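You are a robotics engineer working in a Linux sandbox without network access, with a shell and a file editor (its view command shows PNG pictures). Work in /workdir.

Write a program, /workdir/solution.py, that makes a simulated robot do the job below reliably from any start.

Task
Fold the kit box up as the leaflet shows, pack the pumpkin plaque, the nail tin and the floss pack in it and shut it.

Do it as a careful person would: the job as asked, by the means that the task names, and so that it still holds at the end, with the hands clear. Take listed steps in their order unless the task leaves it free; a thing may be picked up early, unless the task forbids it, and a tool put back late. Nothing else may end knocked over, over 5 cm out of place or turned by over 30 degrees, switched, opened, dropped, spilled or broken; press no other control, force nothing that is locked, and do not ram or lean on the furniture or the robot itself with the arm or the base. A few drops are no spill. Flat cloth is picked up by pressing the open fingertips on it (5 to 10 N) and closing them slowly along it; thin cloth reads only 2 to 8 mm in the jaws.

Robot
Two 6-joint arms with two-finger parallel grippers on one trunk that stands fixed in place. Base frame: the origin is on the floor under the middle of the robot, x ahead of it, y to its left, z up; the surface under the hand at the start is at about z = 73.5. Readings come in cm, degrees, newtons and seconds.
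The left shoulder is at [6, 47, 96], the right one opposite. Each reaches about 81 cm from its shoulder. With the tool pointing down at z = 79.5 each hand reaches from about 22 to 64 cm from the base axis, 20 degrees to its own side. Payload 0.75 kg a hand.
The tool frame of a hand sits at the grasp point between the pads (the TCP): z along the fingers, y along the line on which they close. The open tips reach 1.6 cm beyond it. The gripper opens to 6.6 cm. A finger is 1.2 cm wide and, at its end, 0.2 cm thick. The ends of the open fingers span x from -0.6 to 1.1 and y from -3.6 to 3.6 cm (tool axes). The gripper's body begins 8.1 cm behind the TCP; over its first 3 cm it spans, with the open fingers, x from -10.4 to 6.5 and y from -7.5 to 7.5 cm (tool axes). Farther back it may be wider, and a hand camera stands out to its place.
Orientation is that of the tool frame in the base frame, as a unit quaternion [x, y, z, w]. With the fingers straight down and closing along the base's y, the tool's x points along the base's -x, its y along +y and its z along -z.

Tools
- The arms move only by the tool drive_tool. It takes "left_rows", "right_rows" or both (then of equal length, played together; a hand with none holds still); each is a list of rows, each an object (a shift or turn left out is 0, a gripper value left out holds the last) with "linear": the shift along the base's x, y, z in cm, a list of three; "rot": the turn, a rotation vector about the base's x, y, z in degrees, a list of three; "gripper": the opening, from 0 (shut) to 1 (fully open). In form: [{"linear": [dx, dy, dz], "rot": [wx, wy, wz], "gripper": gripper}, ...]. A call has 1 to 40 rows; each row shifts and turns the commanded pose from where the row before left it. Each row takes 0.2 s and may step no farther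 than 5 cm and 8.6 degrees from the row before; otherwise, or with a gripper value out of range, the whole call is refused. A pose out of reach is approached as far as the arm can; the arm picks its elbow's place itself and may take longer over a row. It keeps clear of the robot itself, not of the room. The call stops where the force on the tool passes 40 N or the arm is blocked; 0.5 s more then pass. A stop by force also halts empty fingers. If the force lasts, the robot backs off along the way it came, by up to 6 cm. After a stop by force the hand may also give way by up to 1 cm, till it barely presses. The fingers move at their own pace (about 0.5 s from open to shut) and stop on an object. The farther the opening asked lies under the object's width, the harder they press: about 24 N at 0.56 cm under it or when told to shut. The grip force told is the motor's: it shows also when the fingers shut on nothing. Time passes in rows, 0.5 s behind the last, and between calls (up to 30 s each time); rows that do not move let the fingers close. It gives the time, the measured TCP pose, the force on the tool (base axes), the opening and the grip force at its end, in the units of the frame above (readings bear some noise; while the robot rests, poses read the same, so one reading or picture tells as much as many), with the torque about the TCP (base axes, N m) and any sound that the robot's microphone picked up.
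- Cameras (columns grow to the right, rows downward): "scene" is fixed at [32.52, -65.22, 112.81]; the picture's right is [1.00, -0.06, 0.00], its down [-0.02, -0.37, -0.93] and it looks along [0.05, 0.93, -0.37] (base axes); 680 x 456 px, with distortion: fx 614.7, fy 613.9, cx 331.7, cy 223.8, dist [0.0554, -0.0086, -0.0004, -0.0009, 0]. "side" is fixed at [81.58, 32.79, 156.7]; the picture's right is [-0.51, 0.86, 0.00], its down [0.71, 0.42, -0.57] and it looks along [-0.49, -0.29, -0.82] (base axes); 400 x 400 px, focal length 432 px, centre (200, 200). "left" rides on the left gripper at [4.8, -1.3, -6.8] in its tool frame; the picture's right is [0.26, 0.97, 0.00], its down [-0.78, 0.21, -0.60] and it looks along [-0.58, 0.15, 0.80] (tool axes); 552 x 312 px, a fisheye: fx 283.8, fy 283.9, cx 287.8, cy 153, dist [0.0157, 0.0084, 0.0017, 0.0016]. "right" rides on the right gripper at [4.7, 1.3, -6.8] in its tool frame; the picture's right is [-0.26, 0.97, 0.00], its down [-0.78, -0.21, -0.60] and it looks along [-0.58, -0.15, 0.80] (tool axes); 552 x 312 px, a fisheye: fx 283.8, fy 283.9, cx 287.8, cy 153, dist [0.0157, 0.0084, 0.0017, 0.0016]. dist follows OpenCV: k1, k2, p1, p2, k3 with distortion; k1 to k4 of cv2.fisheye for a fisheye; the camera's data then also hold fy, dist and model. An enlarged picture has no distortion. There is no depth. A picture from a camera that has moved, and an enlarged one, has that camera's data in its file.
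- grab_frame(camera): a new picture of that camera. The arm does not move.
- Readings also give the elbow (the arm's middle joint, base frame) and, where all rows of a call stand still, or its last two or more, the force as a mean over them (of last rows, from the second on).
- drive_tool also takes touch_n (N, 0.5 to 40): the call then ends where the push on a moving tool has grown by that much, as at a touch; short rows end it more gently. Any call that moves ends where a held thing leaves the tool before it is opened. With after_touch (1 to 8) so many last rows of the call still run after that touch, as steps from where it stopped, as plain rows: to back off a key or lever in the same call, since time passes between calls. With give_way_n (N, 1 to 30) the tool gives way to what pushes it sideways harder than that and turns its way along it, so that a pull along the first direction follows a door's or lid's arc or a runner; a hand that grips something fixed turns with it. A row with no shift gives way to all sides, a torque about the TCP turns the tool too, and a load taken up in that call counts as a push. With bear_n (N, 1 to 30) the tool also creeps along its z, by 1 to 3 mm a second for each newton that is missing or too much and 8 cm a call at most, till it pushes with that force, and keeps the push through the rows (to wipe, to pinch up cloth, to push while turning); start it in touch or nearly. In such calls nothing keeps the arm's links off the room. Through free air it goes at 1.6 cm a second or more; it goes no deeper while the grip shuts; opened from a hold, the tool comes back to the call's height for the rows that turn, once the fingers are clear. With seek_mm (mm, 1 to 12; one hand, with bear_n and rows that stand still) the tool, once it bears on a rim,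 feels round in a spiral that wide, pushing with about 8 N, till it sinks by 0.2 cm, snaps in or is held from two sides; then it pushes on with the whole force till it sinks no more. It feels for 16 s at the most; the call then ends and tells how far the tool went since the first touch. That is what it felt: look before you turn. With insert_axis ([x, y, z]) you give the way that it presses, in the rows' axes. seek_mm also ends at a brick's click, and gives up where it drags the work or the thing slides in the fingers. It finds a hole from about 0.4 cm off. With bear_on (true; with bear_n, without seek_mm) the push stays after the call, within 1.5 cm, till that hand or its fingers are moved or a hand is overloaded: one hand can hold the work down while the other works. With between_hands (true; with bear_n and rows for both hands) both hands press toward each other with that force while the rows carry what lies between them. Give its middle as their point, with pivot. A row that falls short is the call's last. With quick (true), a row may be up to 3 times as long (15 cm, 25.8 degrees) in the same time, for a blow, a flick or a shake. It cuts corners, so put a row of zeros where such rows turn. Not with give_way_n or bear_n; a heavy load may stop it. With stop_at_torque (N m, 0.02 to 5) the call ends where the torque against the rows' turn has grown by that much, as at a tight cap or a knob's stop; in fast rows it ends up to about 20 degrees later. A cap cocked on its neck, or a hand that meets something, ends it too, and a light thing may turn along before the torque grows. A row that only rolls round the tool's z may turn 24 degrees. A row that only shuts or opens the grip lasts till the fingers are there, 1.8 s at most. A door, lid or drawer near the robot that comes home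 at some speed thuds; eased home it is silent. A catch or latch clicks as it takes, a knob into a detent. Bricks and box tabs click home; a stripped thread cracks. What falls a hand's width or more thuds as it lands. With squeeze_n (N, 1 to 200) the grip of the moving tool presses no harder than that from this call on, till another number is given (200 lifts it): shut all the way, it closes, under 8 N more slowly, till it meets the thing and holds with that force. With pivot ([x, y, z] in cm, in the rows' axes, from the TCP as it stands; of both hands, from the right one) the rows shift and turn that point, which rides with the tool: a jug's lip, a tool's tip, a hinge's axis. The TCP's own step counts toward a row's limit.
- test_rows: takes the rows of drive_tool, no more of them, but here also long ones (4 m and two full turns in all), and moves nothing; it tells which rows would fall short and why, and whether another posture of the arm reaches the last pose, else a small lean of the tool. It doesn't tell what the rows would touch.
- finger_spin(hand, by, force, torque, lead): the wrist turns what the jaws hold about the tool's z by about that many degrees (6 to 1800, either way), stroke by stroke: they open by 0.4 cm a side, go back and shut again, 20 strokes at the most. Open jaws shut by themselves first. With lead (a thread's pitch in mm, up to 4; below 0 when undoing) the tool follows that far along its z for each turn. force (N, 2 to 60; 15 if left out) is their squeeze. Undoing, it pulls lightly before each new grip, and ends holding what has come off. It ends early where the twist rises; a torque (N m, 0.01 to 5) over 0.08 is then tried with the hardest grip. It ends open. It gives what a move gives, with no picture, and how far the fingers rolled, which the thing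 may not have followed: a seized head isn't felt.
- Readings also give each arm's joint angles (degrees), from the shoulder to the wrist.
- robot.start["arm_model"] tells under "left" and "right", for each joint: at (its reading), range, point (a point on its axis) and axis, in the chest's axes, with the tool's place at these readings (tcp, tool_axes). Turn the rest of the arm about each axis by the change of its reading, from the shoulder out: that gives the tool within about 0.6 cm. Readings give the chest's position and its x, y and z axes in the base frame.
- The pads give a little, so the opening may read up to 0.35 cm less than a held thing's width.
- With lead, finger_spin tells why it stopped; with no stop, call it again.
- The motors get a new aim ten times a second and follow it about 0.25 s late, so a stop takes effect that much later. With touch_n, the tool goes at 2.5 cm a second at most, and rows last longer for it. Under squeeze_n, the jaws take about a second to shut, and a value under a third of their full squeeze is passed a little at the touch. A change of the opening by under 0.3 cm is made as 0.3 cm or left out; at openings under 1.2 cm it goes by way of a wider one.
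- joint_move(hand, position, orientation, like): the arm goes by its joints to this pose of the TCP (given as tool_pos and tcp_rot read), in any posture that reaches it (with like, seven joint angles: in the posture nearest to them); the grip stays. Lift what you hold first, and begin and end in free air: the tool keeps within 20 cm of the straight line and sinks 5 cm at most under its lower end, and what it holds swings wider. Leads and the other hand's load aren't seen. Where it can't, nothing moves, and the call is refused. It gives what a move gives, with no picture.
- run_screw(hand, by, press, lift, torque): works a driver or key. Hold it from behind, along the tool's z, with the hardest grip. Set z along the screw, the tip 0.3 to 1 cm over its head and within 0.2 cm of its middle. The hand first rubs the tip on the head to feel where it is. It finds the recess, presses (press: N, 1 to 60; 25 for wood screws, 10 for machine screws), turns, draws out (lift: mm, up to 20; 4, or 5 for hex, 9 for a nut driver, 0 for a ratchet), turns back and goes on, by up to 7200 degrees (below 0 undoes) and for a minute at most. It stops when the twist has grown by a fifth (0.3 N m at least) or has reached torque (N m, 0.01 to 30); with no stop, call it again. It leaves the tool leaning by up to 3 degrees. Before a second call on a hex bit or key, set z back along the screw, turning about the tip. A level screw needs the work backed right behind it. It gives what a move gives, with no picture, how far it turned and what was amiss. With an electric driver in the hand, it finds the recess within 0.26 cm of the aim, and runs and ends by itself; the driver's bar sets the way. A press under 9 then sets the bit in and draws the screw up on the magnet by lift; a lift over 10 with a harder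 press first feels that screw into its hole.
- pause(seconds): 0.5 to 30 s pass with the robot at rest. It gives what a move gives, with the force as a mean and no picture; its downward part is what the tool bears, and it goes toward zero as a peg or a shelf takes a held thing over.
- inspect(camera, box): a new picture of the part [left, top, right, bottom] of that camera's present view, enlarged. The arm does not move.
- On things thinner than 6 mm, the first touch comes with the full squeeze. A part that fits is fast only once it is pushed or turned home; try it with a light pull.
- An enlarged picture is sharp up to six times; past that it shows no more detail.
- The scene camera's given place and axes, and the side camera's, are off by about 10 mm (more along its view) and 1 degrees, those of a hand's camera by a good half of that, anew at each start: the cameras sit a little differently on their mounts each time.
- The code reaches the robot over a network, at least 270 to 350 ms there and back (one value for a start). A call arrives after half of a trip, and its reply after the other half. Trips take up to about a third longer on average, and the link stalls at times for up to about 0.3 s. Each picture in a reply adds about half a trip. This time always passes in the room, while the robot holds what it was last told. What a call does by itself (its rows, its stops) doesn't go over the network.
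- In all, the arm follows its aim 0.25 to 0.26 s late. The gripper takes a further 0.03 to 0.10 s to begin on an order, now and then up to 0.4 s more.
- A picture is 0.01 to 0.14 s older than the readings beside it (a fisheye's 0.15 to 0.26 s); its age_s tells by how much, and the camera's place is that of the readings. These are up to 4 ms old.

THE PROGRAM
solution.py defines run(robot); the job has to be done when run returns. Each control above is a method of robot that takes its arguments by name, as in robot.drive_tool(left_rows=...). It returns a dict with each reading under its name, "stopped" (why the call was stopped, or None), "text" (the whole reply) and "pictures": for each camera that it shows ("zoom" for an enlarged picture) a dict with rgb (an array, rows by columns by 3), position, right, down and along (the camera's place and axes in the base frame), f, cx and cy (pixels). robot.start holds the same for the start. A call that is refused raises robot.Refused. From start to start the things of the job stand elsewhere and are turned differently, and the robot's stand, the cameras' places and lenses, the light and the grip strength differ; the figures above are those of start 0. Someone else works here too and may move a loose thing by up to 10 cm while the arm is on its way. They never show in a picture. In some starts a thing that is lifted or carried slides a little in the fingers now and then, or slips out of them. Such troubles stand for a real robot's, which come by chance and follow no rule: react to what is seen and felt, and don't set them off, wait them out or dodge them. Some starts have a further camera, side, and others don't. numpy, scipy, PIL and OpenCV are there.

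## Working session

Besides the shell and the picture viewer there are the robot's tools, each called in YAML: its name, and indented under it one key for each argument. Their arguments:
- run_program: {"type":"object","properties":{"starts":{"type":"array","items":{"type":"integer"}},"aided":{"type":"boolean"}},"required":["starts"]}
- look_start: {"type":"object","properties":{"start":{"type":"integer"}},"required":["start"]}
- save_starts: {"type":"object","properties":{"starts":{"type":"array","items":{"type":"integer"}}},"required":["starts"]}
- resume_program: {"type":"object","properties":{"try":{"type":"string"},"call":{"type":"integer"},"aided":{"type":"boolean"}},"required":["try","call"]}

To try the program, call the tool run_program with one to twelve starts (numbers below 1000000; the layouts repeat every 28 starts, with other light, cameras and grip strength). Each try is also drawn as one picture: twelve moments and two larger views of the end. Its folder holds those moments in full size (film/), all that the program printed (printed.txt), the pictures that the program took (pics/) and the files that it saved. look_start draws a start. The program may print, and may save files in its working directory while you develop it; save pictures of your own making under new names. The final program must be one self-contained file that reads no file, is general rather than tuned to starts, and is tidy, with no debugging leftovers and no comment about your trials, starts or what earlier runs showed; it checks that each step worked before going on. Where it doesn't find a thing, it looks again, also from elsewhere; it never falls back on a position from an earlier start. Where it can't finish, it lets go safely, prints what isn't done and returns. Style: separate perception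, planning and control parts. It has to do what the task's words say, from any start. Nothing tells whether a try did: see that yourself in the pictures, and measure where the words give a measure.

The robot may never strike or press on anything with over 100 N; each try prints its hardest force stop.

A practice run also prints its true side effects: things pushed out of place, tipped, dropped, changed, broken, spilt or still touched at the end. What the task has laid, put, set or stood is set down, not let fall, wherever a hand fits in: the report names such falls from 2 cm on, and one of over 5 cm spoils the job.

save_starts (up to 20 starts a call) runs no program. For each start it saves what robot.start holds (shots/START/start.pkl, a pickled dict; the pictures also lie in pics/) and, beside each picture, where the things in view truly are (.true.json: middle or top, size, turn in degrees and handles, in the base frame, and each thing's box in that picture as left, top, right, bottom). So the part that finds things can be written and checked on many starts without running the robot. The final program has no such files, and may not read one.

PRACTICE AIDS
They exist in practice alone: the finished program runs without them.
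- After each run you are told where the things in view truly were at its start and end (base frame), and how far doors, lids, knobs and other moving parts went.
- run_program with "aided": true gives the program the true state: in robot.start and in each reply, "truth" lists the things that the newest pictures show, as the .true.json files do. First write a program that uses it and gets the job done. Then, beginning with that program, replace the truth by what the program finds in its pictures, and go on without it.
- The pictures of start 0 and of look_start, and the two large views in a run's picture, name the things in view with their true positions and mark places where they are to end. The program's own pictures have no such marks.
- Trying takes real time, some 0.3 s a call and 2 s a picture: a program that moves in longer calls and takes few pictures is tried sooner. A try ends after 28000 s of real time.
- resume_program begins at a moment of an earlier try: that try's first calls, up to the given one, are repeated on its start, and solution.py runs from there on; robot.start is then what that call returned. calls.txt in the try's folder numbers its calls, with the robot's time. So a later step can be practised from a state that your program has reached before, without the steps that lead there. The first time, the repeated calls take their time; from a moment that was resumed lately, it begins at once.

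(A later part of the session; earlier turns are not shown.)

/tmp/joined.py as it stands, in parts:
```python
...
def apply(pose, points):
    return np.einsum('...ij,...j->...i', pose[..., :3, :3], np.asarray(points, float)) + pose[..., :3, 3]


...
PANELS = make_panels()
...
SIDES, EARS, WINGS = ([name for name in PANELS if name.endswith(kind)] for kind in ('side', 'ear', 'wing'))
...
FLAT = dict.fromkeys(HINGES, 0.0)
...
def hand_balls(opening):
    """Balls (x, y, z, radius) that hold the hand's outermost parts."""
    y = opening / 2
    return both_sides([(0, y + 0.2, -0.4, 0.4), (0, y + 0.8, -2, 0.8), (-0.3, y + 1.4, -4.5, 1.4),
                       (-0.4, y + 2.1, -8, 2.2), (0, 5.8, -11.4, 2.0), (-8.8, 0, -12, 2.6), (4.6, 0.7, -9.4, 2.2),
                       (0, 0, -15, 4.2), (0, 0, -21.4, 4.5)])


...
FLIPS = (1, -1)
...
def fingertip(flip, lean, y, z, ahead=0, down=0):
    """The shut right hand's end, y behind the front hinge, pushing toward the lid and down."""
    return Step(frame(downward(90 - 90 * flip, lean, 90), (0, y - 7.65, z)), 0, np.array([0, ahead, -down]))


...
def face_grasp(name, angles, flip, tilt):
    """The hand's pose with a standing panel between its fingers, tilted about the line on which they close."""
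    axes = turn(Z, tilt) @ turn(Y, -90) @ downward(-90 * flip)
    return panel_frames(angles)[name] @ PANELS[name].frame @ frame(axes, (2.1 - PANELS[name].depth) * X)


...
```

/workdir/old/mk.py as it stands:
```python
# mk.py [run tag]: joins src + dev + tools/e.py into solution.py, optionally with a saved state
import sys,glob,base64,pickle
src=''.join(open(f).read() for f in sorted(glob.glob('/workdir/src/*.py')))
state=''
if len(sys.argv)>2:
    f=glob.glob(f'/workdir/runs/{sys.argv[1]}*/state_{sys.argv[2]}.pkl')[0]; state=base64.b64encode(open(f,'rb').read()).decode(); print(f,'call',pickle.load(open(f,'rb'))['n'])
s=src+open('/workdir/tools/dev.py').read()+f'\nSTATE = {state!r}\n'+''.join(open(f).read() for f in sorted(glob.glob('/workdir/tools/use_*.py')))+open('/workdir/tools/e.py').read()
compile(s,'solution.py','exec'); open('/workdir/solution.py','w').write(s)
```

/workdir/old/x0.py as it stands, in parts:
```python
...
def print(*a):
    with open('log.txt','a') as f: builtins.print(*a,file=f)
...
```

```bash
cd /workdir && cat src/j_look.py src/b_model.py src/f_strokes.py
```

```text
# ================================================================ the job
class Lookout:
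    """Moves the hands' cameras about, and keeps what is known of the box, the items and the room.

    fresh are the hinges seen since the box was last touched, fixed those that can no longer turn.
    """
    STATIONS = {'left': [(30, 12, 0, 22), (30, 34, 0, 22), (42, 24, 0, 0), (42, 4, 0, -8)],
                'right': [(28, -34, 75, 0), (44, -34, 100, 0), (42, -10, 0, 0), (28, -12, 0, 20)]}
    ATTITUDES = {'left': [(0, 20, 0), (60, 20, 80), (0, 35, 90), (0, 15, -90), (-90, 30, 0), (-90, 30, 180),
                          (-170, 20, 170)],
                 'right': [(0, 25, -90), (50, 5, -120), (90, 25, -120), (140, 15, 180), (90, 10, 0), (-30, 35, -120)]}
    HAUNTS = [(28, -14), (42, -16), (54, -6), (52, 10), (36, 2), (28, 14), (42, 26)]

    def __init__(self, crew):
        self.crew, self.arms, self.planner = crew, crew.arms, crew.planner
        self.box, self.angles, self.fresh, self.fixed = lying((35, 15, 0), BOX_LEVEL), dict(FLAT), set(), set()

    def believe(self, box, angles):
        self.box, self.angles = box, angles
        self.crew.floor = TABLE + max(np.vstack(panel_outlines(angles))[:, 2].max(), 5) + 2.5

    def look_from(self, side, pose, margin=5):
        self.crew.travel(side, pose)
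        return self.arms[side].look(margin)

    def survey(self, side):
        """Pictures of the table from above all that stands on it."""
        poses = [frame(downward(yaw, lean), (x, y, TABLE + TALLEST + 2)) for x, y, yaw, lean in self.STATIONS[side]]
        return [self.look_from(side, self.planner.nearest_clear(side, pose), 30) for pose in poses]

    def calibrate(self, side, target):
        """Find the errors of an arm and its camera from pictures of the flat blank; gives these, and its pose."""
        arm, box, sightings, views = self.arms[side], self.box, [], []
        for attitude in self.ATTITUDES[side]:
            pose = self.planner.viewpoint(side, apply(box, target), downward(*attitude), 25 if views else 31)
            views.append(self.look_from(side, self.planner.nearest_clear(side, pose), 30))
            guess, _ = locate_box(views[-1:], box, FLAT, 4, 9)
            fit = fit_rims(views[-1:], guess, FLAT, [1.5] * 3 + [4] * 3, {}, 30 if len(sightings) < 3 else 20)
            if fit.share > 0.7 and fit.count > 70:
                sightings.append(arm.calibration.sighting(views[-1], fit))
                arm.calibration, box, _ = arm.calibration.refined(sightings, box)
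        if len(sightings) < 4:
            raise Trouble(f'the {side} camera saw too little of the blank')
        fingers = copy.copy(views[0])
        fingers.rgb = np.percentile([view.rgb for view in views], 85, axis=0).astype(np.float32)
        arm.calibration, box, _ = arm.calibration.refined(sightings, box, fingers)
        return views, box

    def map_room(self, views, witnesses):
        """Map the obstacles; space counts as free where so many views show it to be."""
        known = [apply(self.box, outline) for outline in panel_outlines(self.angles)]
        known += [apply(pose, face) for item, pose in self.planner.items.items() for face in item.faces]
        heights = [Room.heights_from(view, known) for side in views for view in views[side]]
        self.planner.room = Room(with_leaning_leaflet(ndimage.grey_opening(np.sort(heights, 0)[witnesses - 1], 6)))

    def set_up(self):
        views = {'left': self.survey('left')}
        self.box, _ = locate_box(views['left'], find_blank(views['left']), FLAT, 2, 6)
        self.map_room(views, 1)
        more, self.box = self.calibrate('left', (0, 2, 0))
        views['left'] = [self.arms['left'].calibration.place_camera(view, 8) for view in views['left'] + more]
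        views['right'] = self.survey('right')
        self.map_room(views, 1)
        more, seen = self.calibrate('right', (0, -8, 0))
        right = self.arms['right']
        right.calibration = right.calibration.anchored(self.box @ inv(seen))
        views['right'] = [right.calibration.place_camera(view, 8) for view in views['right'] + more]
        self.map_room(views, 2)
        for item in ITEMS:
            pose = item.find(views['left'] + views['right'], (40, 0, ITEM_TOP), 32)
            self.planner.items[item] = self.search(item, self.box) if pose is None else pose
        self.map_room(views, 2)

    def observe(self, ranges, side='left'):
        """Find the box's pose anew, and the angles of the hinges in ranges, which may stand anywhere in theirs."""
        views, hinges, found = [], list(ranges), False
        frames = panel_frames(self.angles)
        target = np.mean([apply(frames[name], PANELS[name].outline).mean(0) for name in hinges or ['base']], 0) * 0.6
        for attempt in range(4):
            lost = bool(views) and not found
            pose = self.planner.outlook(side, apply(self.box, target), 28 + 6 * lost, self.crew.floor, views,
                                        lambda view: doubt_left(views + [view], self.box, self.angles, hinges))
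            views.append(self.look_from(side, pose))
            fit, lead = track_box(views, self.box, self.angles, ranges, *((15, 45) if lost else (4, 15)))
            found = fit.share > 0.6 and fit.count > 50
            if found:
                self.believe(fit.box, fit.angles)
                self.fresh.update(hinges)
                if lead > 6 and doubt_left(views, self.box, self.angles, hinges) < 4 + 1.5 * len(hinges) or attempt > 1:
                    return
            elif lost:
                ranges = {**ranges, **{name: (angle - 40, angle + 20) for name, angle in self.angles.items()
                                       if angle > 10 and name not in self.fixed.union(ranges)}}
        raise Trouble('the box is not as expected')

    def spot(self, item, near, taken=()):
        """Look for an item near a point, with the nearer hand; gives its pose or None, and the view."""
        side = min(SIGN, key=lambda side: norm(shoulder(side) - near) + 6 * SIGN[side])
        pose = self.planner.outlook(side, near, 26, self.crew.floor, taken, lambda view: 4 * view.camera[2, 2])
        view = self.look_from(side, pose)
        return item.find([view], near, 14), view

    def search(self, item, *likely):
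        """Look for an item at its likely poses, then all over the table."""
        points = [(*pose[:2, 3], ITEM_TOP) for pose in likely]
        haunts = sorted(([x, y, ITEM_TOP] for x, y in self.HAUNTS), key=lambda point: norm(np.subtract(point, points[0])))
        views = []
        for near in np.array(points * 2 + haunts * 2):
            pose, view = self.spot(item, near, views)
            views.append(view)
            if pose is not None and (norm(pose[:3, 3] - near) < 6 or (pose := self.spot(item, pose[:3, 3])[0]) is not None):
                return pose
        raise Trouble(f'the {item.name} was not found')

    def confirm(self, item, haul):
        """Look at an item from above its grasp, and note its pose; gives whether the haul still fits it."""
        before = self.planner.items[item]
        above = shifted(before @ haul.grasp.pose @ frame(origin=2.5 * X), (ABOVE + 1) * Z)
        pose = item.find([self.look_from(haul.side, self.planner.nearest_clear(haul.side, above))], before[:3, 3], 3)
        pose = self.search(item, before) if pose is None else pose
        self.planner.items[item] = pose = pose @ frame(turn(Z, 180 * (pose[:3, 0] @ before[:3, 0] < 0)))
        return norm(place_of(inv(before) @ pose) / (1.5, 1.5, 15)) < 1


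# ---------------------------------------------------------------- the kit box
# Box frame: origin in the middle of the base, at half the card's thickness; y points to the lid.
HALF_CARD = 0.15
BOX_LEVEL = TABLE + HALF_CARD


class Panel:
    """A stiff piece of the blank; hinge, outward direction and outline are given for the flat blank."""

    def __init__(self, parent, hinge, outward, outline):
        self.parent = parent
        self.hinge, self.outward = np.r_[hinge, 0.0], np.r_[outward, 0.0]
        self.axis = np.cross(self.outward, Z)
        corners = np.array(outline, float)
        self.corners = corners if cv2.contourArea(corners.astype(np.float32), True) > 0 else corners[::-1]
        self.outline = np.c_[self.corners, np.zeros(len(corners))]
        self.depth = np.max((corners - hinge) @ outward)
        self.frame = frame(np.column_stack([-self.outward, np.cross(Z, -self.outward), Z]), self.hinge)

    def holds(self, xy):
        a, b = self.corners, np.roll(self.corners, -1, 0)
        x, y = xy[:, :1], xy[:, 1:2]
        crossing = a[:, 0] + (y - a[:, 1]) * (b[:, 0] - a[:, 0]) / (b[:, 1] - a[:, 1] + 1e-12)
        return (((a[:, 1] > y) != (b[:, 1] > y)) & (x < crossing)).sum(1) % 2 == 1


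def mirrored(half):
    return half + [(-x, y) for x, y in half[::-1]]


def make_panels():
    panels = {
        'base': Panel(None, (0, 0), (1, 0), mirrored([(7.65, -7.65), (7.65, 7.65)])),
        'front': Panel('base', (0, -7.65), (0, -1), mirrored([(7.8, -7.65), (7.8, -12.96)])),
        'top': Panel('front', (0, -12.96), (0, -1), mirrored([(7.35, -12.96), (7.33, -13.64)])),
        'inner': Panel('top', (0, -13.64), (0, -1), mirrored(
            [(7.33, -13.64), (7.08, -18.62), (5.99, -18.62), (5.7, -18.9), (2.7, -18.9), (2.4, -18.62)])),
        'back': Panel('base', (0, 7.65), (0, 1), mirrored([(7.67, 7.65), (7.67, 12.95)])),
        'lid': Panel('back', (0, 12.95), (0, 1), mirrored([(7.28, 12.95), (7.28, 27.2)])),
        'flap': Panel('lid', (0, 27.2), (0, 1), mirrored([(6.72, 27.2), (5.6, 31.62)])),
    }
    panels['inner'].depth = 4.98
    side = [(7.65, -7.35), (12.97, -7.35), (12.97, 7.35), (7.65, 7.35)]
    ear = [(8.0, 7.35), (12.78, 7.35), (12.78, 11.2), (11.8, 13.21), (8.0, 13.21)]
    wing = [(7.28, 13.44), (8.12, 13.62), (8.96, 14.15), (9.93, 15.18), (10.88, 16.62), (11.73, 18.32),
            (11.73, 24.75), (7.28, 26.48)]
    for name, s in (('left', -1), ('right', 1)):
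        panels[name + ' side'] = Panel('base', (7.65 * s, 0), (s, 0), np.multiply(side, (s, 1)))
        panels[name + ' wing'] = Panel('lid', (7.14 * s, 21.5), (s, 0), np.multiply(wing, (s, 1)))
        for end, t in (('front', -1), ('back', 1)):
            panels[f'{name} {end} ear'] = Panel(
                name + ' side', (12.8 * s, 7.35 * t), (0, t), np.multiply(ear, (s, t)))
    return panels


PANELS = make_panels()
HINGES = list(PANELS)[1:]
SIDES, EARS, WINGS = ([name for name in PANELS if name.endswith(kind)] for kind in ('side', 'ear', 'wing'))
FRONT_EARS, BACK_EARS = EARS[::2], EARS[1::2]
SLOTS = [Panel('base', (0, 0), (1, 0), np.multiply([(2.36, -7.23), (6.04, -7.23), (6.04, -6.77), (2.36, -6.77)], (s, 1)))
         for s in (-1, 1)]
FLAT = dict.fromkeys(HINGES, 0.0)


def panel_frames(angles):
    """For each panel, the frame that takes its flat coordinates to the box frame."""
    frames = {'base': np.eye(4)}
    rotations = turn([PANELS[name].axis for name in HINGES], np.array([angles[name] for name in HINGES]))
    for name, rotation in zip(HINGES, rotations):
        panel = PANELS[name]
        frames[name] = frames[panel.parent] @ frame(rotation, panel.hinge - rotation @ panel.hinge)
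    return frames


def panel_outlines(angles):
    return [apply(pose, PANELS[name].outline) for name, pose in panel_frames(angles).items()]


def moved_by(*hinges):
    """Numbers of the panels that turn with these hinges."""
    names = list(hinges)
    for name, panel in PANELS.items():
        if panel.parent in names:
            names.append(name)
    return [list(PANELS).index(name) for name in names]


def make_borders(spacing=0.4):
    """Points along the panels' borders: panel number, flat position, outward normal, and whether it is a cut."""
    parts = []
    for owner, corners in list(enumerate(p.corners for p in PANELS.values())) + [(0, s.corners[::-1]) for s in SLOTS]:
        for a, b in zip(corners, np.roll(corners, -1, 0)):
            count = int(norm(b - a) / spacing)
            xy = a + np.outer((np.arange(count) + 0.5) / max(count, 1), b - a)
            normal = unit(np.array([b[1] - a[1], a[0] - b[0], 0]))
            beyond = xy + 0.12 * normal[:2]
            cut = ~np.any([p.holds(beyond) for p in PANELS.values()], 0) | np.any([s.holds(beyond) for s in SLOTS], 0)
            parts.append((np.full(count, owner), np.c_[xy, np.zeros(count)], np.tile(normal, (count, 1)), cut))
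    return [np.concatenate(column) for column in zip(*parts)]


BORDER_OWNER, BORDER_POINT, BORDER_NORMAL, BORDER_CUT = make_borders()


def border_frames(frames):
    return np.array(list(frames.values()))[BORDER_OWNER]


def border_points(angles):
    return apply(border_frames(panel_frames(angles)), BORDER_POINT)


# ================================================================ planning
# A way point: the hand's pose, the opening asked, and the force that the hand's point 'at' shall exert.
Step = namedtuple('Step', 'pose opening push at', defaults=(None, np.zeros(3), np.zeros(3)))


class Stroke:
    """Steps in the box frame: in through free air, at work, and back out.

    outcome is the angle that it should leave, and sweep are points that the card passes on the way.
    """

    def __init__(self, kind, entry, work, back, outcome=None, tool=None):
        self.kind, self.entry, self.work, self.back, self.outcome, self.tool = kind, entry, work, back, outcome, tool
        self.opening, self.sweep = entry[0].opening, np.zeros((0, 3))

    def swinging(self, hinge, angles, last):
        for angle in np.linspace(angles[hinge], last, 6)[1:]:
            points = border_points({**angles, hinge: angle})
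            self.sweep = np.vstack([self.sweep, points[BORDER_CUT & np.isin(BORDER_OWNER, moved_by(hinge))][::7]])
        return self

    def creeping(self, hinge, angles):
        """The whole box creeps a little the way that a panel is folded."""
        inward, points = PANELS[hinge].frame[:3, 0], border_points(angles)[BORDER_CUT]
        self.sweep = np.vstack([self.sweep, points[points @ inward > np.max(points @ inward) - 3][::6] + 0.8 * inward])
        return self

    def poses(self):
        """A few of the hand's poses that span the stroke."""
        poses, picks = np.array([step.pose for step in self.entry + self.work]), [0]
        marks = apply(poses[:, None], np.array([(0, 0, 0), (0, 8, -15), (8, 0, -15)])).reshape(len(poses), -1)
        for _ in range(7):
            picks.append(norm(marks[:, None] - marks[picks], axis=-1).min(1).argmax())
        return poses[np.unique(picks)]


# ---------------------------------------------------------------- one-handed strokes
# One finger stands on the card and holds it down; the other moves a panel well past where it is to stay.
FLOOR, HOVER, ABOVE = 0.2, 1.2, 7.0
FLIPS = (1, -1)
OVERBEND = {**dict.fromkeys(SIDES, 165), **dict.fromkeys(WINGS, 168), 'flap': 128, 'inner': 70}


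def springs_back_to(angle):
    return 0.62 * (angle - 14)


def ray(degrees):
    """Direction (inward, up) of a panel that is folded up so far."""
    return np.array([-cos(degrees), sin(degrees)])


class Crease:
    """A hand across a hinge whose parent panel lies flat; it leans inward about its inner finger's end.

    flip tells which finger is the inner one.
    """
    FACE_LEAN, MOST_LEAN = 5.0, 38.0

    def __init__(self, hinge, angle, flip):
        self.frame, self.depth, self.angle, self.flip = PANELS[hinge].frame, PANELS[hinge].depth, angle, flip
        self.inset = min(6.15 - self.depth * cos(angle) - 0.1 * (angle > 5), self.depth + 0.7)

    def step(self, lean, opening, asked=None, press=0, height=FLOOR, short=0):
        axes, at = turn(Y, lean) @ downward(-90 * self.flip), Y * self.flip * opening / 2
        return Step(self.frame @ frame(axes, (self.inset - short, 0, height) - axes @ at), asked, -press * Z, at)

    def entry(self, lean):
        short = 0.8 * (self.inset > 2.2)
        return [self.step(lean, OPEN, OPEN, 0, *place) for place in ((ABOVE, short), (HOVER, short), (HOVER, 0))]

    def unwinding(self, lean, opening):
        """Lets the panel spring back with the card still held down, and leaves."""
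        openings = np.r_[opening, opening, np.linspace(opening, OPEN, 8)[1:], OPEN]
        leans, asked = lean * np.r_[1, np.linspace(0.9, 0, 9)], [None] * 3 + list(openings[2:])
        return ([self.step(*state, 12) for state in zip(leans, openings, asked)]
                + [self.step(0, OPEN, OPEN), self.step(0, OPEN, height=ABOVE)])

    def lifting(self):
        """Takes a low panel by its edge and rolls it up."""
        kind, lean, press = ('scoop', -1.2, 25) if self.angle < 5 else ('hoist', 0, 21)
        work = [self.step(lean, OPEN, None, press), self.step(23, 6), self.step(46, 6)]
        return Stroke(kind, self.entry(lean), work, [], self.angle + 18, self)

    def closing_way(self, last):
        """Angles, leans and openings by which the outer finger takes the panel as near to the last angle as it can."""
        way, inner = [], np.array([self.inset, FLOOR])
        for angle in np.linspace(self.angle, last, int(abs(last - self.angle) / 5) + 2):
            along, outward = ray(angle), ray(angle - 90)
            tip, edge = (radius * along + HALF_CARD * outward - inner for radius in (2.8, self.depth))
            lean = np.clip(min(angle - 72, heading(tip[1], -tip[0])), 0, self.MOST_LEAN)
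            closing, finger = turn(Z, -lean)[:2, :2].T
            opening = -edge @ closing - edge @ finger * np.tan(np.radians(self.FACE_LEAN))
            if angle - lean > 90 - self.FACE_LEAN:
                opening = (inner @ outward - HALF_CARD) / (closing @ outward)
                if (inner - opening * closing) @ along < 2.0 or edge @ closing > -0.2:
                    break
            way.append((angle, lean, opening))
        return way

    def closing(self, last):
        """Shuts the fingers on a standing panel, so that it folds over inward."""
        way = self.closing_way(last)
        work = [self.step(0, OPEN, None, 18)] + [self.step(lean, wide - 0.15, wide - 0.5, 18) for _, lean, wide in way]
        back = [state[1:] for state in way[::-2] if state[0] >= min(110, way[-1][0])]
        back = [self.step(lean, wide, wide, 14) for lean, wide in back] + self.unwinding(*back[-1])
        return Stroke('press', self.entry(0), work, back, max(springs_back_to(way[-1][0] - 8), self.angle))

    def nudging(self):
        """Pushes a wall that has sagged back upright."""
        work = [self.step(2, wide, wide, 14) for wide in np.linspace(OPEN, self.inset - 0.1, 5)]
        back = work[-2::-1] + [self.step(2, OPEN), self.step(2, OPEN, height=ABOVE)]
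        return Stroke('press', self.entry(2), work, back, 86)


class Corner:
    """A hand at the foot of an ear on a standing side: one finger is the anchor, the other sweeps the ear round.

    Points are given as (inward from the side, inward along the side), from the ear's hinge; filling is the height of
    what lies in the box, on which the anchor then stands.
    """

    def __init__(self, ear, angles, flip, filling):
        signs = np.sign(PANELS[ear].hinge[:2])
        self.origin, self.axes, self.flip, self.filling = signs * (7.65, 7.35), np.diag(-signs), flip, filling
        self.angle, self.overhang = angles[ear], max(5 * cos(angles[PANELS[ear].parent]), 0)

    @staticmethod
    def along(angle):
        return np.array([sin(angle), -cos(angle)])

    def step(self, anchor, point, lean, press=0, height=FLOOR):
        anchor, point = (self.origin + self.axes @ place for place in (anchor, point))
        opening, toward = min(norm(anchor - point) / cos(lean), OPEN), heading(*(anchor - point)[::-1])
        axes, at = downward(toward - 90 * self.flip, lean, toward), Y * self.flip * opening / 2
        return Step(frame(axes, (*anchor, self.filling + height) - axes @ at), opening, -press * Z, at)

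    def stroke(self, anchor, way, press, clearance, outcome):
        start, lean = way[0]
        entry = [self.step(anchor - clearance, start - clearance, lean, 0, ABOVE), self.step(anchor, start, lean, 0, HOVER)]
        back = [self.step(anchor, *state, 0.65 * press) for state in way[:1:-2] + way[1:2]]
        back += [self.step(anchor, *way[1], 0, height) for height in (FLOOR, ABOVE)]
        return Stroke('press', entry, [self.step(anchor, *state, press) for state in way], back, outcome)

    def straddle(self, radius):
        inward = self.along(self.angle + 90)
        start = radius * self.along(self.angle) - inward * (self.overhang * max(inward[0], 0) + 0.5)
        return start + OPEN * inward, [(start, 2)], 1.2 * inward

    def pinching(self):
        """Shuts the fingers while turning with the ear, which stays square between them."""
        anchor, way, clearance = self.straddle(3.0)
        for angle in np.arange(self.angle - 4, 175, 5):
            inward = self.along(angle + 90)
            if anchor @ inward < 0.45:
                break
            way.append((anchor - (anchor @ inward + 0.1) * inward, 3))
        return self.stroke(anchor, way, 20, clearance, self.angle + 18)

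    def pivoting(self):
        """Swings the ear past the anchor."""
        anchor, way, clearance = self.straddle(5.2)
        for gain in np.arange(-4, 175 - self.angle, 6):
            point = self.along(self.angle + gain) * np.interp(gain, (0, 30, 100), (5.2, 4.4, 4.0))
            if self.angle + gain > 110 and (norm(point - anchor) > OPEN or point[0] < 2.7):
                break
            way.append((point, np.interp(gain, (0, 30), (3, 9))))
        return self.stroke(anchor, way, 20, clearance, 72)

    def tucking(self):
        """Lays the ear against its side."""
        start = 4.2 * self.along(self.angle) - 0.8 * self.along(self.angle + 90)
        anchor = np.array([6.3, min(3.2, start[1] + np.sqrt(6.5 ** 2 - (6.3 - start[0]) ** 2))])
        way = [(self.along(angle) * np.interp(angle, (self.angle, 170), (4.2, 3.7)),
                np.interp(angle, (self.angle, 110, 160), (3, 8, 22))) for angle in np.linspace(self.angle - 4, 172, 19)]
        return self.stroke(anchor, [(start, 2)] + way, 14, 0, 94)


def has_folded_ear(side, angles):
    return any(angles[ear] > 25 for ear in EARS if PANELS[ear].parent == side)


def folding_stroke(hinge, angles, flip, filling=0):
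    """The stroke that takes a hinge on from where it stands."""
    angle = angles[hinge]
    if hinge in EARS:
        corner = Corner(hinge, angles, flip, filling)
        return corner.pinching() if angle < 33 else corner.pivoting() if angle < 55 else corner.tucking()
    if angle < 30:
        return Crease(hinge, angle, flip).lifting().swinging(hinge, angles, angle + 50).creeping(hinge, angles)
    if has_folded_ear(hinge, angles):
        return Crease(hinge, angle - 4, flip).nudging()
    return Crease(hinge, angle, flip).closing(OVERBEND[hinge]).swinging(hinge, angles, 120).creeping(hinge, angles)
```

```bash
cd /workdir && cat tools/py tools/mk.py tools/dry.py && cat tools/dev.py | head -150
```

```text
#!/bin/bash
# runs a script (file or stdin) with tools/off.py loaded; removes the old montage first
rm -f /workdir/pics/m.png; cd /workdir; PYTHONPATH=/workdir/tools:$PYTHONPATH exec python3 -c "from off import *; exec(compile(open(sys.argv[1]).read() if len(sys.argv)>1 else sys.stdin.read(),'script','exec'))" "$@"
# mk.py [run call]...: joins src + dev + tools/e.py into solution.py, optionally with the states saved at those calls; mk.py final: src only
import sys,glob,base64,pickle,zlib
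src=''.join(open(f).read() for f in sorted(glob.glob('/workdir/src/*.py')))
states=[]
for run,call in zip(sys.argv[1::2],sys.argv[2::2]):
    f=(glob.glob(f'/workdir/runs/{run}/states.pkl') or glob.glob(f'/workdir/runs/{run}*/states.pkl'))[0]; found=[]
    with open(f,'rb') as h:
        while h.peek(1): found.append(pickle.load(h))
    states.append([s for s in found if s['n']<=int(call)][-1]); print(f.split('/')[-2],'call',states[-1]['n'])
state=base64.b64encode(zlib.compress(pickle.dumps(states))).decode() if states else ''
s=src if sys.argv[1:]==['final'] else src+open('/workdir/tools/dev.py').read()+f'\nSTATE = {state!r}\n'+open('/workdir/tools/e.py').read()
compile(s,'solution.py','exec'); open('/workdir/solution.py','w').write(s)
# dry run of the planning on the rooms saved in runs: tools/py tools/dry.py START...
import os
def first_state(n):
    run=sorted(glob.glob(f'runs/09?_start{n}'))[-1]; st=pickle.load(open(run+'/states.pkl','rb')); P=planner_of(st)
    if run[5:8] in('090','091','092'): P.room=Room(with_leaning_leaflet(np.array(P.room.heights)))
    return P,st['box']
def dry(name,P,box):
    job=Job.__new__(Job); job.arms=P.arms; job.planner=P; job.locked=False; job.packed=[]; job.shut=False; out=[name]; at=lambda: str(place_of(job.lookout.box).round().astype(int).tolist()).replace(' ','')
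    class C:
        floor=TABLE+8
        def withdraw(s): out.append('WITHDRAW')
        def perform(s,st,base):
            m=P.margins('left',[st],base)[0]; rt=P.route('left',base@st.entry[0].pose,s.floor); P.arms['left'].q=P.arms['left'].calibration.readings(base@st.work[-1].pose@frame(origin=-7*Z))
            r=P.margin('left',np.array(rt[1:]),least_bend=0) if len(rt)>1 else 9
            if st.kind in('lead','slide'): out.append(f"{at()}{st.kind[0]}{m:.1f}")
            elif m<.6: out.append(f'!{st.kind}{m:.1f}')
            if r<-.5: out.append(f'route{r:.1f}')
        def crease_front(s,b,boxes): out.append(f"CREASE {P.margins('left',[pinning()],boxes['left'])[0]:.1f} {P.margins('right',[b],boxes['left'])[0]:.1f}")
        def lock_front(s,b,boxes): out.append(f"FRONT {P.margins('left',[pushing_inner_wall()],boxes['left'])[0]:.1f} {P.margins('right',[b],boxes['left'])[0]:.1f}"); return True
        def lift_lid(s,a,c,boxes): out.append(f"LID {P.margins('left',[a],boxes['left'])[0]:.1f} {P.margins('right',[c],boxes['left'])[0]:.1f}")
        shut_lid=lift_lid
        def carry(s,haul,source): out.append(f'{haul.side[0].upper()}{haul.margin:.1f}>{place_of(haul.goal)[:2].round().astype(int)}'); return True
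    job.crew=C(); L=job.lookout=Lookout.__new__(Lookout); L.box=box; L.angles=dict(FLAT); L.fresh=set(); L.fixed=set(); L.observe=lambda ranges,*a:L.fresh.update(ranges); L.confirm=lambda *a:True; L.search=lambda item,a,b:a
    t=time.time()
    try: job.work()
    except Trouble as e: out.append(repr(e))
    print(*out,at(),round(time.time()-t),flush=True)
from multiprocessing import Pool
def one(n): dry(n,*first_state(n))
todo=sys.argv[2:]
for k in range(2):
    if os.fork()==0:
        for n in todo[k::2]: one(n)
        os._exit(0)
os.wait(); os.wait()


# ======== development wrapper
import sys, pickle, base64, builtins, traceback, zlib, time as _time
np.set_printoptions(precision=2, suppress=True, linewidth=200)
DEV = {'n': 0, 'truth': {}, 't0': _time.time()}
TRUE_NAMES = {'front wall': 'front', 'wall top': 'top', 'inner wall': 'inner', 'back wall': 'back', 'lid flap': 'flap', 'left lid wing': 'left wing', 'right lid wing': 'right wing'}
def true_angles(age=1): return {TRUE_NAMES.get(k[8:], k[8:]): t['now'] for k, t in DEV['truth'].items() if 'now' in t and t['n'] >= DEV['n'] - age}
def true_place(name='kit box'):
    t = DEV['truth'].get(name); return np.r_[t['centre'][:2], t['yaw']] if t else np.full(3, np.nan)
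def short(h): return ''.join(w[0] for w in h.split()) if ' ' in h else h[:2]
def fmt(x):
    if isinstance(x, (float, np.floating)): return f'{x:.1f}'
    if isinstance(x, np.ndarray): return '[' + ' '.join(f'{v:.1f}' for v in x.ravel()) + ']'
    return x
def note(*a):
    with open('log.txt', 'a') as f: builtins.print(DEV['n'], *map(fmt, a), file=f)
class Counted:
    def __init__(s, r):
        s.r = r; s.start = dict(r.start); s.Refused = r.Refused; pics = r.start['pictures']
        s.start['pictures'] = {side: pics.get(side) or pics.get('left') or pics['right'] for side in SIGN}
    def __getattr__(s, k):
        def f(**kw):
            r = getattr(s.r, k)(**kw); DEV['n'] += 1
            for t in r.get('truth', []): DEV['truth'][t['name']] = {**t, 'n': DEV['n']}
            for key in r:
                if 'sound' in key or 'heard' in key: note('SOUND', r[key])
            if r.get('stopped'): note('STOP', r['stopped'][:110])
            return r
        return f
def wrap(owner, name, after=None, before=None):
    get, put = (globals().__getitem__, globals().__setitem__) if owner is None else (lambda n: getattr(owner, n), lambda n, v: setattr(owner, n, v))
    f = get(name)
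    def g(*a, **k):
        if before: before(*a, **k)
        r = f(*a, **k)
        if after: after(r, *a, **k)
        return r
    put(name, g)
def freeze(x):
    if isinstance(x, View): return ('View!', {**x.__dict__, 'rgb': np.uint8(np.clip(x.rgb / 1.5, 0, 255).round()), 'gain': 1.5, 'hidden': np.packbits(x.hidden), 'fingers': np.packbits(x.fingers)})
    if isinstance(x, Room): return ('Room!', np.array(x.heights, np.float16))
    if isinstance(x, Calibration): return ('Cal!', (x.side, x.told_lens, x.errors, x.anchor))
    if isinstance(x, dict): return {k: freeze(v) for k, v in x.items()}
    if isinstance(x, list): return [freeze(v) for v in x]
    return x
def thaw(x):
    if isinstance(x, tuple) and len(x) == 2 and isinstance(x[0], str) and x[0].endswith('!'):
        if x[0] == 'Room!': return Room(x[1].astype(float))
        if x[0] == 'Cal!': return Calibration(*x[1])
        v = View.__new__(View); v.__dict__.update(x[1]); v.rgb = v.rgb.astype(np.float32) * v.__dict__.pop('gain', 1); h, w = v.rgb.shape[:2]
        v.hidden, v.fingers = (np.unpackbits(m)[:h*w].reshape(h, w) > 0 for m in (v.hidden, v.fingers)); return v
    if isinstance(x, dict): return {k: thaw(v) for k, v in x.items()}
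    if isinstance(x, list): return [thaw(v) for v in x]
    return x
def record(file, **things):
    with open(file, 'ab') as f: pickle.dump(freeze(dict(n=DEV['n'], truth=dict(DEV['truth']), **things)), f)
```

```bash
cd /workdir && cat tools/e.py && cat tools/sum.sh && grep -n "lift_lid\|lifting" runs/093_start37/log.txt | head -20
```

```text
# ---- logging
def T(h):
    t = true_angles(2); return round(t[h]) if h in t else '?'
def job_state(job):
    return dict(arms={s: {k: v for k, v in a.__dict__.items() if k not in ('link', 'view')} for s, a in job.arms.items()}, box=job.lookout.box, angles=dict(job.angles), room=job.planner.room,
                items={i.name: p for i, p in job.planner.items.items()}, floor=job.crew.floor, time=job.crew.link.readings['time'], parked=set(job.crew.parked), locked=job.locked, packed=[i.name for i in job.packed], M=DEV.get('M'))
def restore(job, st):
    st = thaw(st); by = {i.name: i for i in ITEMS}; DEV['n'] = st['n']; DEV['M'] = st['M']; DEV['truth'] = st['truth']
    for s, a in job.arms.items(): a.__dict__.update(st['arms'][s]); a.view.hide_fingers(a.calibration.lens, OPEN, 5)
    job.lookout.box, job.lookout.angles, job.planner.room = st['box'], st['angles'], st['room']; job.planner.items = {by[k]: p for k, p in st['items'].items() if k not in st['packed']}
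    job.crew.floor, job.crew.parked, job.locked, job.packed = st['floor'], st['parked'], st['locked'], [by[k] for k in st['packed']]; job.lookout.fixed = set(['front', 'top', 'inner'] + SIDES + FRONT_EARS) if job.locked else set()
def save(job): record('states.pkl', **job_state(job))
def err(pose, name='kit box'):
    e = place_of(DEV['M'] @ pose) - true_place(name); e[2] = (e[2] + 90) % 180 - 90; return e
def after_setup(r, job):
    DEV['M'] = lying(true_place(), BOX_LEVEL) @ inv(job.lookout.box) if 'kit box' in DEV['truth'] else np.eye(4)
    note('SETUP', place_of(job.lookout.box), *[err(p, i.name) for i, p in job.planner.items.items()], f"{_time.time()-DEV['t0']:.0f}s")
def after_track(r, views, guess, angles, ranges, *a):
    DEV['fits'] = DEV.get('fits', []) + [f'{r[0].share:.2f}/{r[0].count}/{min(r[1], 99):.0f}']
    record('views.pkl', view=views[-1], nth=len(views), guess=guess, angles=dict(angles), ranges=ranges, args=a, M=DEV['M'], fit=r[0].angles)
def after_observe(r, look, ranges, side='left'):
    t = true_angles(1); off = [f'{short(h)}{look.angles[h]:.0f}/{t[h]:.0f}' for h in t if h not in ranges and abs(look.angles[h] - t[h]) > 6]
    note(DEV.pop('did', side), *[f'{short(h)}={look.angles[h]:.0f}/{T(h)}' for h in ranges], *[f"^{DEV['max'].get(h, 0):.0f}" for h in list(ranges)[-1:] if DEV.get('max')], 'e', err(look.box), *DEV.pop('fits', []), *(['OFF'] + off if off else []))
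def before_perform(crew, stroke, base):
    DEV['max'] = {}
    m = crew.planner.margins('left', [stroke], base)[0]; DEV['did'] = f"{stroke.kind}{len(stroke.work)} m{m:.1f}" 
wrap(Job, 'set_up', after=after_setup); wrap(None, 'track_box', after=after_track); wrap(Lookout, 'observe', after=after_observe); wrap(Crew, 'perform', before=before_perform)
wrap(Planner, 'moving', after=lambda r, p, box, angles, demands, wishes: note('place', place_of(box), '->', place_of(r.way[-1]), p.fitness(box, demands), '->', r[2], p.fitness(r.way[-1], wishes), 'items', len(p.items)))
def start_trace(hinges, name='kit box'):
    def f(crew, *a):
        DEV['trace'] = (hinges, name, lying(true_place(name))); note('TRACE', *hinges, *[f"m{JOB.planner.margins(side, [s], a[-1][side])[0]:.1f}" for s in a if isinstance(s, Stroke) for side in ['right' if s.work[0].pose[1, 2] > 0 else 'left']])
    return f
def after_drive(r, link, ways, *a, **k):
    for h, v in true_angles(0).items(): DEV.setdefault('max', {})[h] = max(v, DEV.get('max', {}).get(h, -99))
    if 'trace' not in DEV: return
    hinges, name, first = DEV['trace']; t = true_angles(0)
    for arm in ways:
        if np.allclose(arm.base, np.eye(4)) and hinges: continue
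        base = arm.base if hinges else lying(true_place(name)); tip = (inv(base) @ (np.eye(4) if hinges else DEV['M']) @ arm.pose())[:3, 3] + (0, 7.65 * bool(hinges), 0); f = arm.force() @ base[:3, :3]
        note('  ', arm.side[0], tip, 'F', *[f'{v:.0f}' for v in f], '|', *[f'{t[h]:.0f}' if h in t else '?' for h in hinges], '' if hinges else f'w{arm.opening():.1f}', '|', place_of(inv(first) @ lying(true_place(name))))
wrap(Link, 'drive', after=after_drive)
wrap(Crew, 'crease_front', before=start_trace(['front', 'top', 'inner'])); wrap(Crew, 'lock_front', before=start_trace(['front', 'top', 'inner'] + SIDES + FRONT_EARS)); wrap(Crew, 'lift_lid', before=start_trace(['back', 'lid', 'flap'] + WINGS + BACK_EARS)); wrap(Crew, 'shut_lid', before=start_trace(['back', 'lid', 'flap'] + WINGS + BACK_EARS))
wrap(Crew, 'carry', before=lambda crew, haul, source: start_trace([], [i.name for i, p in JOB.planner.items.items() if p is source][0])(crew))
wrap(Job, 'attempt', after=lambda *a: DEV.pop('trace', 0))
wrap(Job, 'haul', before=lambda job, item, r: note('haul', item.name, r.side, r.margin, 'w', r.grasp.width, 'lean', np.degrees(np.arccos(-r.grasp.pose[2, 2])), place_of(job.planner.items[item]), '->', place_of(r.goal)))
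wrap(Item, 'find', after=lambda r, item, views, *a: 'M' in DEV and (record('finds.pkl', view=views[-1], name=item.name, args=a, M=DEV['M']), note('find', item.name, None if r is None else err(r, item.name), '' if r is None else item.shown(views[-1], r))))
wrap(Crew, 'withdraw', before=lambda c: note('WITHDRAW', repr(sys.exc_info()[1])[:150]))
wrap(Job, 'make_room', before=lambda job, *a, **k: save(job))
wrap(Planner, 'route', after=lambda r, p, side, *a: len(r) > 2 and p.margin(side, np.array(r)[1:-1], least_bend=0) < -.5 and note('route', side, p.margin(side, np.array(r)[:, None], least_bend=0)))
def run(robot):
    global JOB
    job = JOB = Job(Counted(robot))
    try:
        if STATE: restore(job, min(pickle.loads(zlib.decompress(base64.b64decode(STATE))), key=lambda st: abs(st['time'] - robot.start['time'])))
        else: job.set_up()
        experiment(job); note('DONE', f"{_time.time()-DEV['t0']:.0f}s")
    except Exception as e:
        note('FAIL', repr(e)[:300], [(f.name, f.lineno) for f in traceback.extract_tb(e.__traceback__)][1:]); job.crew.withdraw()
    for side in SIGN: job.attempt(job.crew.park, side)
def experiment(job): job.work()
for d in runs/$1_*; do echo "== $d"; grep -E 'WITHDRAW|FAIL|DONE|FORCED|plaque \[' $d/log.txt | grep -v -E " find " | sed -E 's/Trouble\(.//; s/a move fell short: //; s/\(the readings.*//; s/; the commanded.*//; s/the force on the tool //' | cut -c1-130 | head -14; done
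```

```bash
cd /workdir && cat > /tmp/g.py <<'EOF'
def gap(pose, other):
    balls = hand_balls(0)
    c = apply(pose, balls[:, :3])[:, None] - apply(other, balls[:, :3])
    return (norm(c, axis=-1) - balls[:, 3] - balls[:, 3:]).min()
A={**FLAT,'left wing':90,'right wing':90}
for wing in WINGS:
  for flip in FLIPS:
    for tilt in (24,38,50):
        row=[]
        for lid in (0,4,8,16):
            p=face_grasp(wing,{**A,'back':92,'lid':lid},flip,tilt*np.sign(PANELS[wing].hinge[0]))
            row.append([round(gap(p,fingertip(f,-50,2.0,5.1).pose),1) for f in FLIPS])
        print(wing,flip,tilt,np.array(row).tolist())
EOF
tools/py /tmp/g.py; grep -h -A12 "TRACE back" runs/093_start37/log.txt | cut -c1-170 | head -70
```

```text
left wing 1 24 [[-0.8, 0.8], [-0.3, 0.1], [-0.6, -1.0], [-2.8, -3.6]]
left wing 1 38 [[-0.9, -0.2], [-1.7, -0.8], [-1.9, -0.9], [-1.2, -1.2]]
left wing 1 50 [[1.4, 1.4], [0.1, 0.1], [-1.0, -1.0], [-2.3, -2.0]]
left wing -1 24 [[1.1, 1.1], [0.1, 0.1], [-0.6, -1.0], [-2.8, -3.6]]
left wing -1 38 [[3.2, 3.2], [1.9, 1.9], [0.7, 0.7], [-1.2, -1.2]]
left wing -1 50 [[4.4, 4.4], [3.8, 3.8], [2.7, 2.7], [0.1, 0.1]]
right wing 1 24 [[1.1, 1.1], [0.1, 0.1], [-1.0, -0.6], [-3.6, -2.8]]
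right wing 1 38 [[3.2, 3.2], [1.9, 1.9], [0.7, 0.7], [-1.2, -1.2]]
right wing 1 50 [[4.4, 4.4], [3.8, 3.8], [2.7, 2.7], [0.1, 0.1]]
right wing -1 24 [[0.8, -0.8], [0.1, -0.3], [-1.0, -0.6], [-3.6, -2.8]]
right wing -1 38 [[-0.2, -0.9], [-0.8, -1.7], [-0.9, -1.9], [-1.2, -1.2]]
right wing -1 50 [[1.4, 1.4], [0.1, 0.1], [-1.0, -1.0], [-2.0, -2.3]]
894 TRACE back lid flap left wing right wing left back ear right back ear m3.5 m3.5
897    r [0.2 1.8 5.1] F -2 -4 21 | 0 ? ? ? ? 94 98  | [0.0 0.0 0.0]
899    l [-6.8 29.2 2.4] F 1 0 1 | ? -0 64 98 96 ? ?  | [0.0 0.0 0.0]
900    l [-6.8 29.1 2.3] F 2 -1 1 | ? -0 64 101 96 ? ?  | [-0.1 0.0 0.0]
901    l [-6.2 13.6 14.2] F 5 -4 -1 | ? 8 64 100 ? 94 ?  | [0.6 -0.3 1.0]
902    l [-6.6 21.0 13.0] F 2 -3 -3 | ? 5 64 100 ? 94 ?  | [0.5 -0.3 1.0]
903    l [-5.8 20.6 19.9] F -1 -0 -2 | ? ? 64 98 ? 94 98  | [0.5 -0.4 1.0]
904    r [0.4 -5.8 12.1] F 4 3 -2 | ? -1 64 98 ? ? ?  | [0.4 -0.3 1.0]
907 left ba=10/26 li=8/-1 ^8 e [0.1 -0.4 -0.3] 0.78/327/10
909 left lbe=95/94 ^94 e [-0.0 -0.1 -0.3] 0.74/248/12 OFF ba10/26 li8/-1
911 left rbe=100/98 ^98 e [0.0 -0.0 -0.2] 0.62/201/11 OFF ba10/26 li8/-1
911 place [38.6 14.4 7.6] -> [38.6 16.4 -0.4] 0.8 -> 2.6 2.6 items 0
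918 lead4 m5.9 e [0.0 0.0 -0.6] 0.67/226/99 OFF ba10/26
--
924 TRACE back lid flap left wing right wing left back ear right back ear m2.7 m2.4
927    r [0.0 1.6 5.1] F -4 -9 23 | 26 ? 64 ? ? 94 98  | [0.0 0.0 0.0]
929    l [-6.7 28.1 5.8] F 1 0 1 | ? -2 63 98 96 ? ?  | [0.0 0.1 0.0]
930    l [-6.8 28.0 5.7] F 0 -0 1 | ? -2 63 102 96 ? ?  | [0.0 0.1 0.0]
931 STOP stopped in row 37 (left hand): the force on the tool passed its limit at 43 N (the readings are from after the
931 WITHDRAW Trouble('a move fell short: stopped in row 37 (left hand): the force on the tool passed its limit at 43 N (the readings are from after the stop) (hand
938 STOP stopped in row 8 (right hand): the arm was blocked (hand on the other arm); the commanded pose is now the meas
938 WITHDRAW Trouble('a move fell short: stopped in row 8 (right hand): the arm was blocked (hand on the other arm); the commanded pose is now the measured one')
947 left ba=22/24 li=-1/0 ^0 e [-0.1 -0.1 -0.3] 0.85/329/79
949 left lbe=95/94 ^94 e [-0.1 0.0 -0.5] 0.84/403/15
951 left rbe=100/98 ^98 e [-0.0 -0.0 -0.4] 0.86/288/6
954 right e [-0.0 0.2 -0.5] 0.77/320/99
957 left e [-0.1 -0.1 -0.2] 0.81/388/99
957 TRACE back lid flap left wing right wing left back ear right back ear m3.8 m3.3
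960    r [0.1 1.6 5.1] F -2 -5 25 | 24 ? ? ? ? 94 98  | [0.0 0.1 -0.0]
962    l [-6.7 27.4 7.4] F 1 0 2 | ? -0 63 98 96 ? ?  | [0.0 0.1 -0.0]
963    l [-6.8 27.4 7.2] F 1 -1 0 | ? -0 63 101 96 ? ?  | [-0.1 0.1 -0.0]
964    l [-6.6 20.5 13.1] F 5 -3 -3 | ? 4 63 99 ? 94 ?  | [0.6 -0.3 2.0]
965    l [-6.6 21.0 12.9] F 4 -3 -2 | ? 4 63 99 ? 94 ?  | [0.6 -0.3 2.0]
966    l [-5.8 20.6 19.8] F 1 1 -2 | ? ? 63 98 ? 94 98  | [0.6 -0.3 2.0]
967    r [0.1 -5.9 11.8] F 3 4 -2 | ? 2 63 98 ? ? ?  | [0.4 -0.3 1.0]
970 left ba=28/30 li=5/2 ^4 e [-0.2 0.1 -0.0] 0.85/371/99
973 right e [-0.0 0.2 0.0] 0.73/256/99
976 left e [0.1 -0.0 0.2] 0.70/291/99
976 TRACE back lid flap left wing right wing left back ear right back ear m4.9 m3.1
979    r [-0.1 1.7 5.1] F -2 -6 22 | 30 ? ? ? ? 94 98  | [0.0 0.1 0.0]
981    l [-0.2 32.8 3.0] F 2 -0 1 | ? 2 63 98 96 ? ?  | [0.0 0.1 0.0]
982    l [-0.0 13.2 6.3] F -5 3 5 | 91 58 63 ? 96 94 98  | [0.0 0.1 0.0]
983    r [-0.1 -2.9 8.4] F 4 4 -3 | 91 58 62 ? 96 94 98  | [0.1 0.1 1.0]
984    r [-1.4 3.1 9.9] F -3 -7 1 | 89 61 126 98 96 94 98  | [0.0 0.2 -1.0]
985    l [0.2 13.3 4.5] F -2 0 8 | 87 81 127 ? 95 89 89  | [0.0 0.2 -1.0]
985    r [-1.6 2.4 6.1] F 1 -2 1 | 87 81 127 ? 95 89 89  | [0.0 0.2 -1.0]
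986    r [-0.1 1.4 8.9] F -4 -3 0 | 87 84 93 ? 95 89 89  | [0.0 0.3 -1.0]
987    l [0.0 13.4 3.8] F -1 1 4 | 87 89 90 ? 95 90 90  | [0.0 0.3 -1.0]
988    r [-0.3 1.6 5.1] F 1 2 11 | 88 94 86 ? 95 90 90  | [0.0 0.3 -1.0]
989    l [0.1 13.1 10.0] F 1 1 -2 | 89 94 86 ? 95 90 90  | [0.0 0.3 -1.0]
990    r [-0.2 -6.0 11.8] F 4 3 -2 | 88 94 86 97 95 90 90  | [0.0 0.1 -2.0]
```

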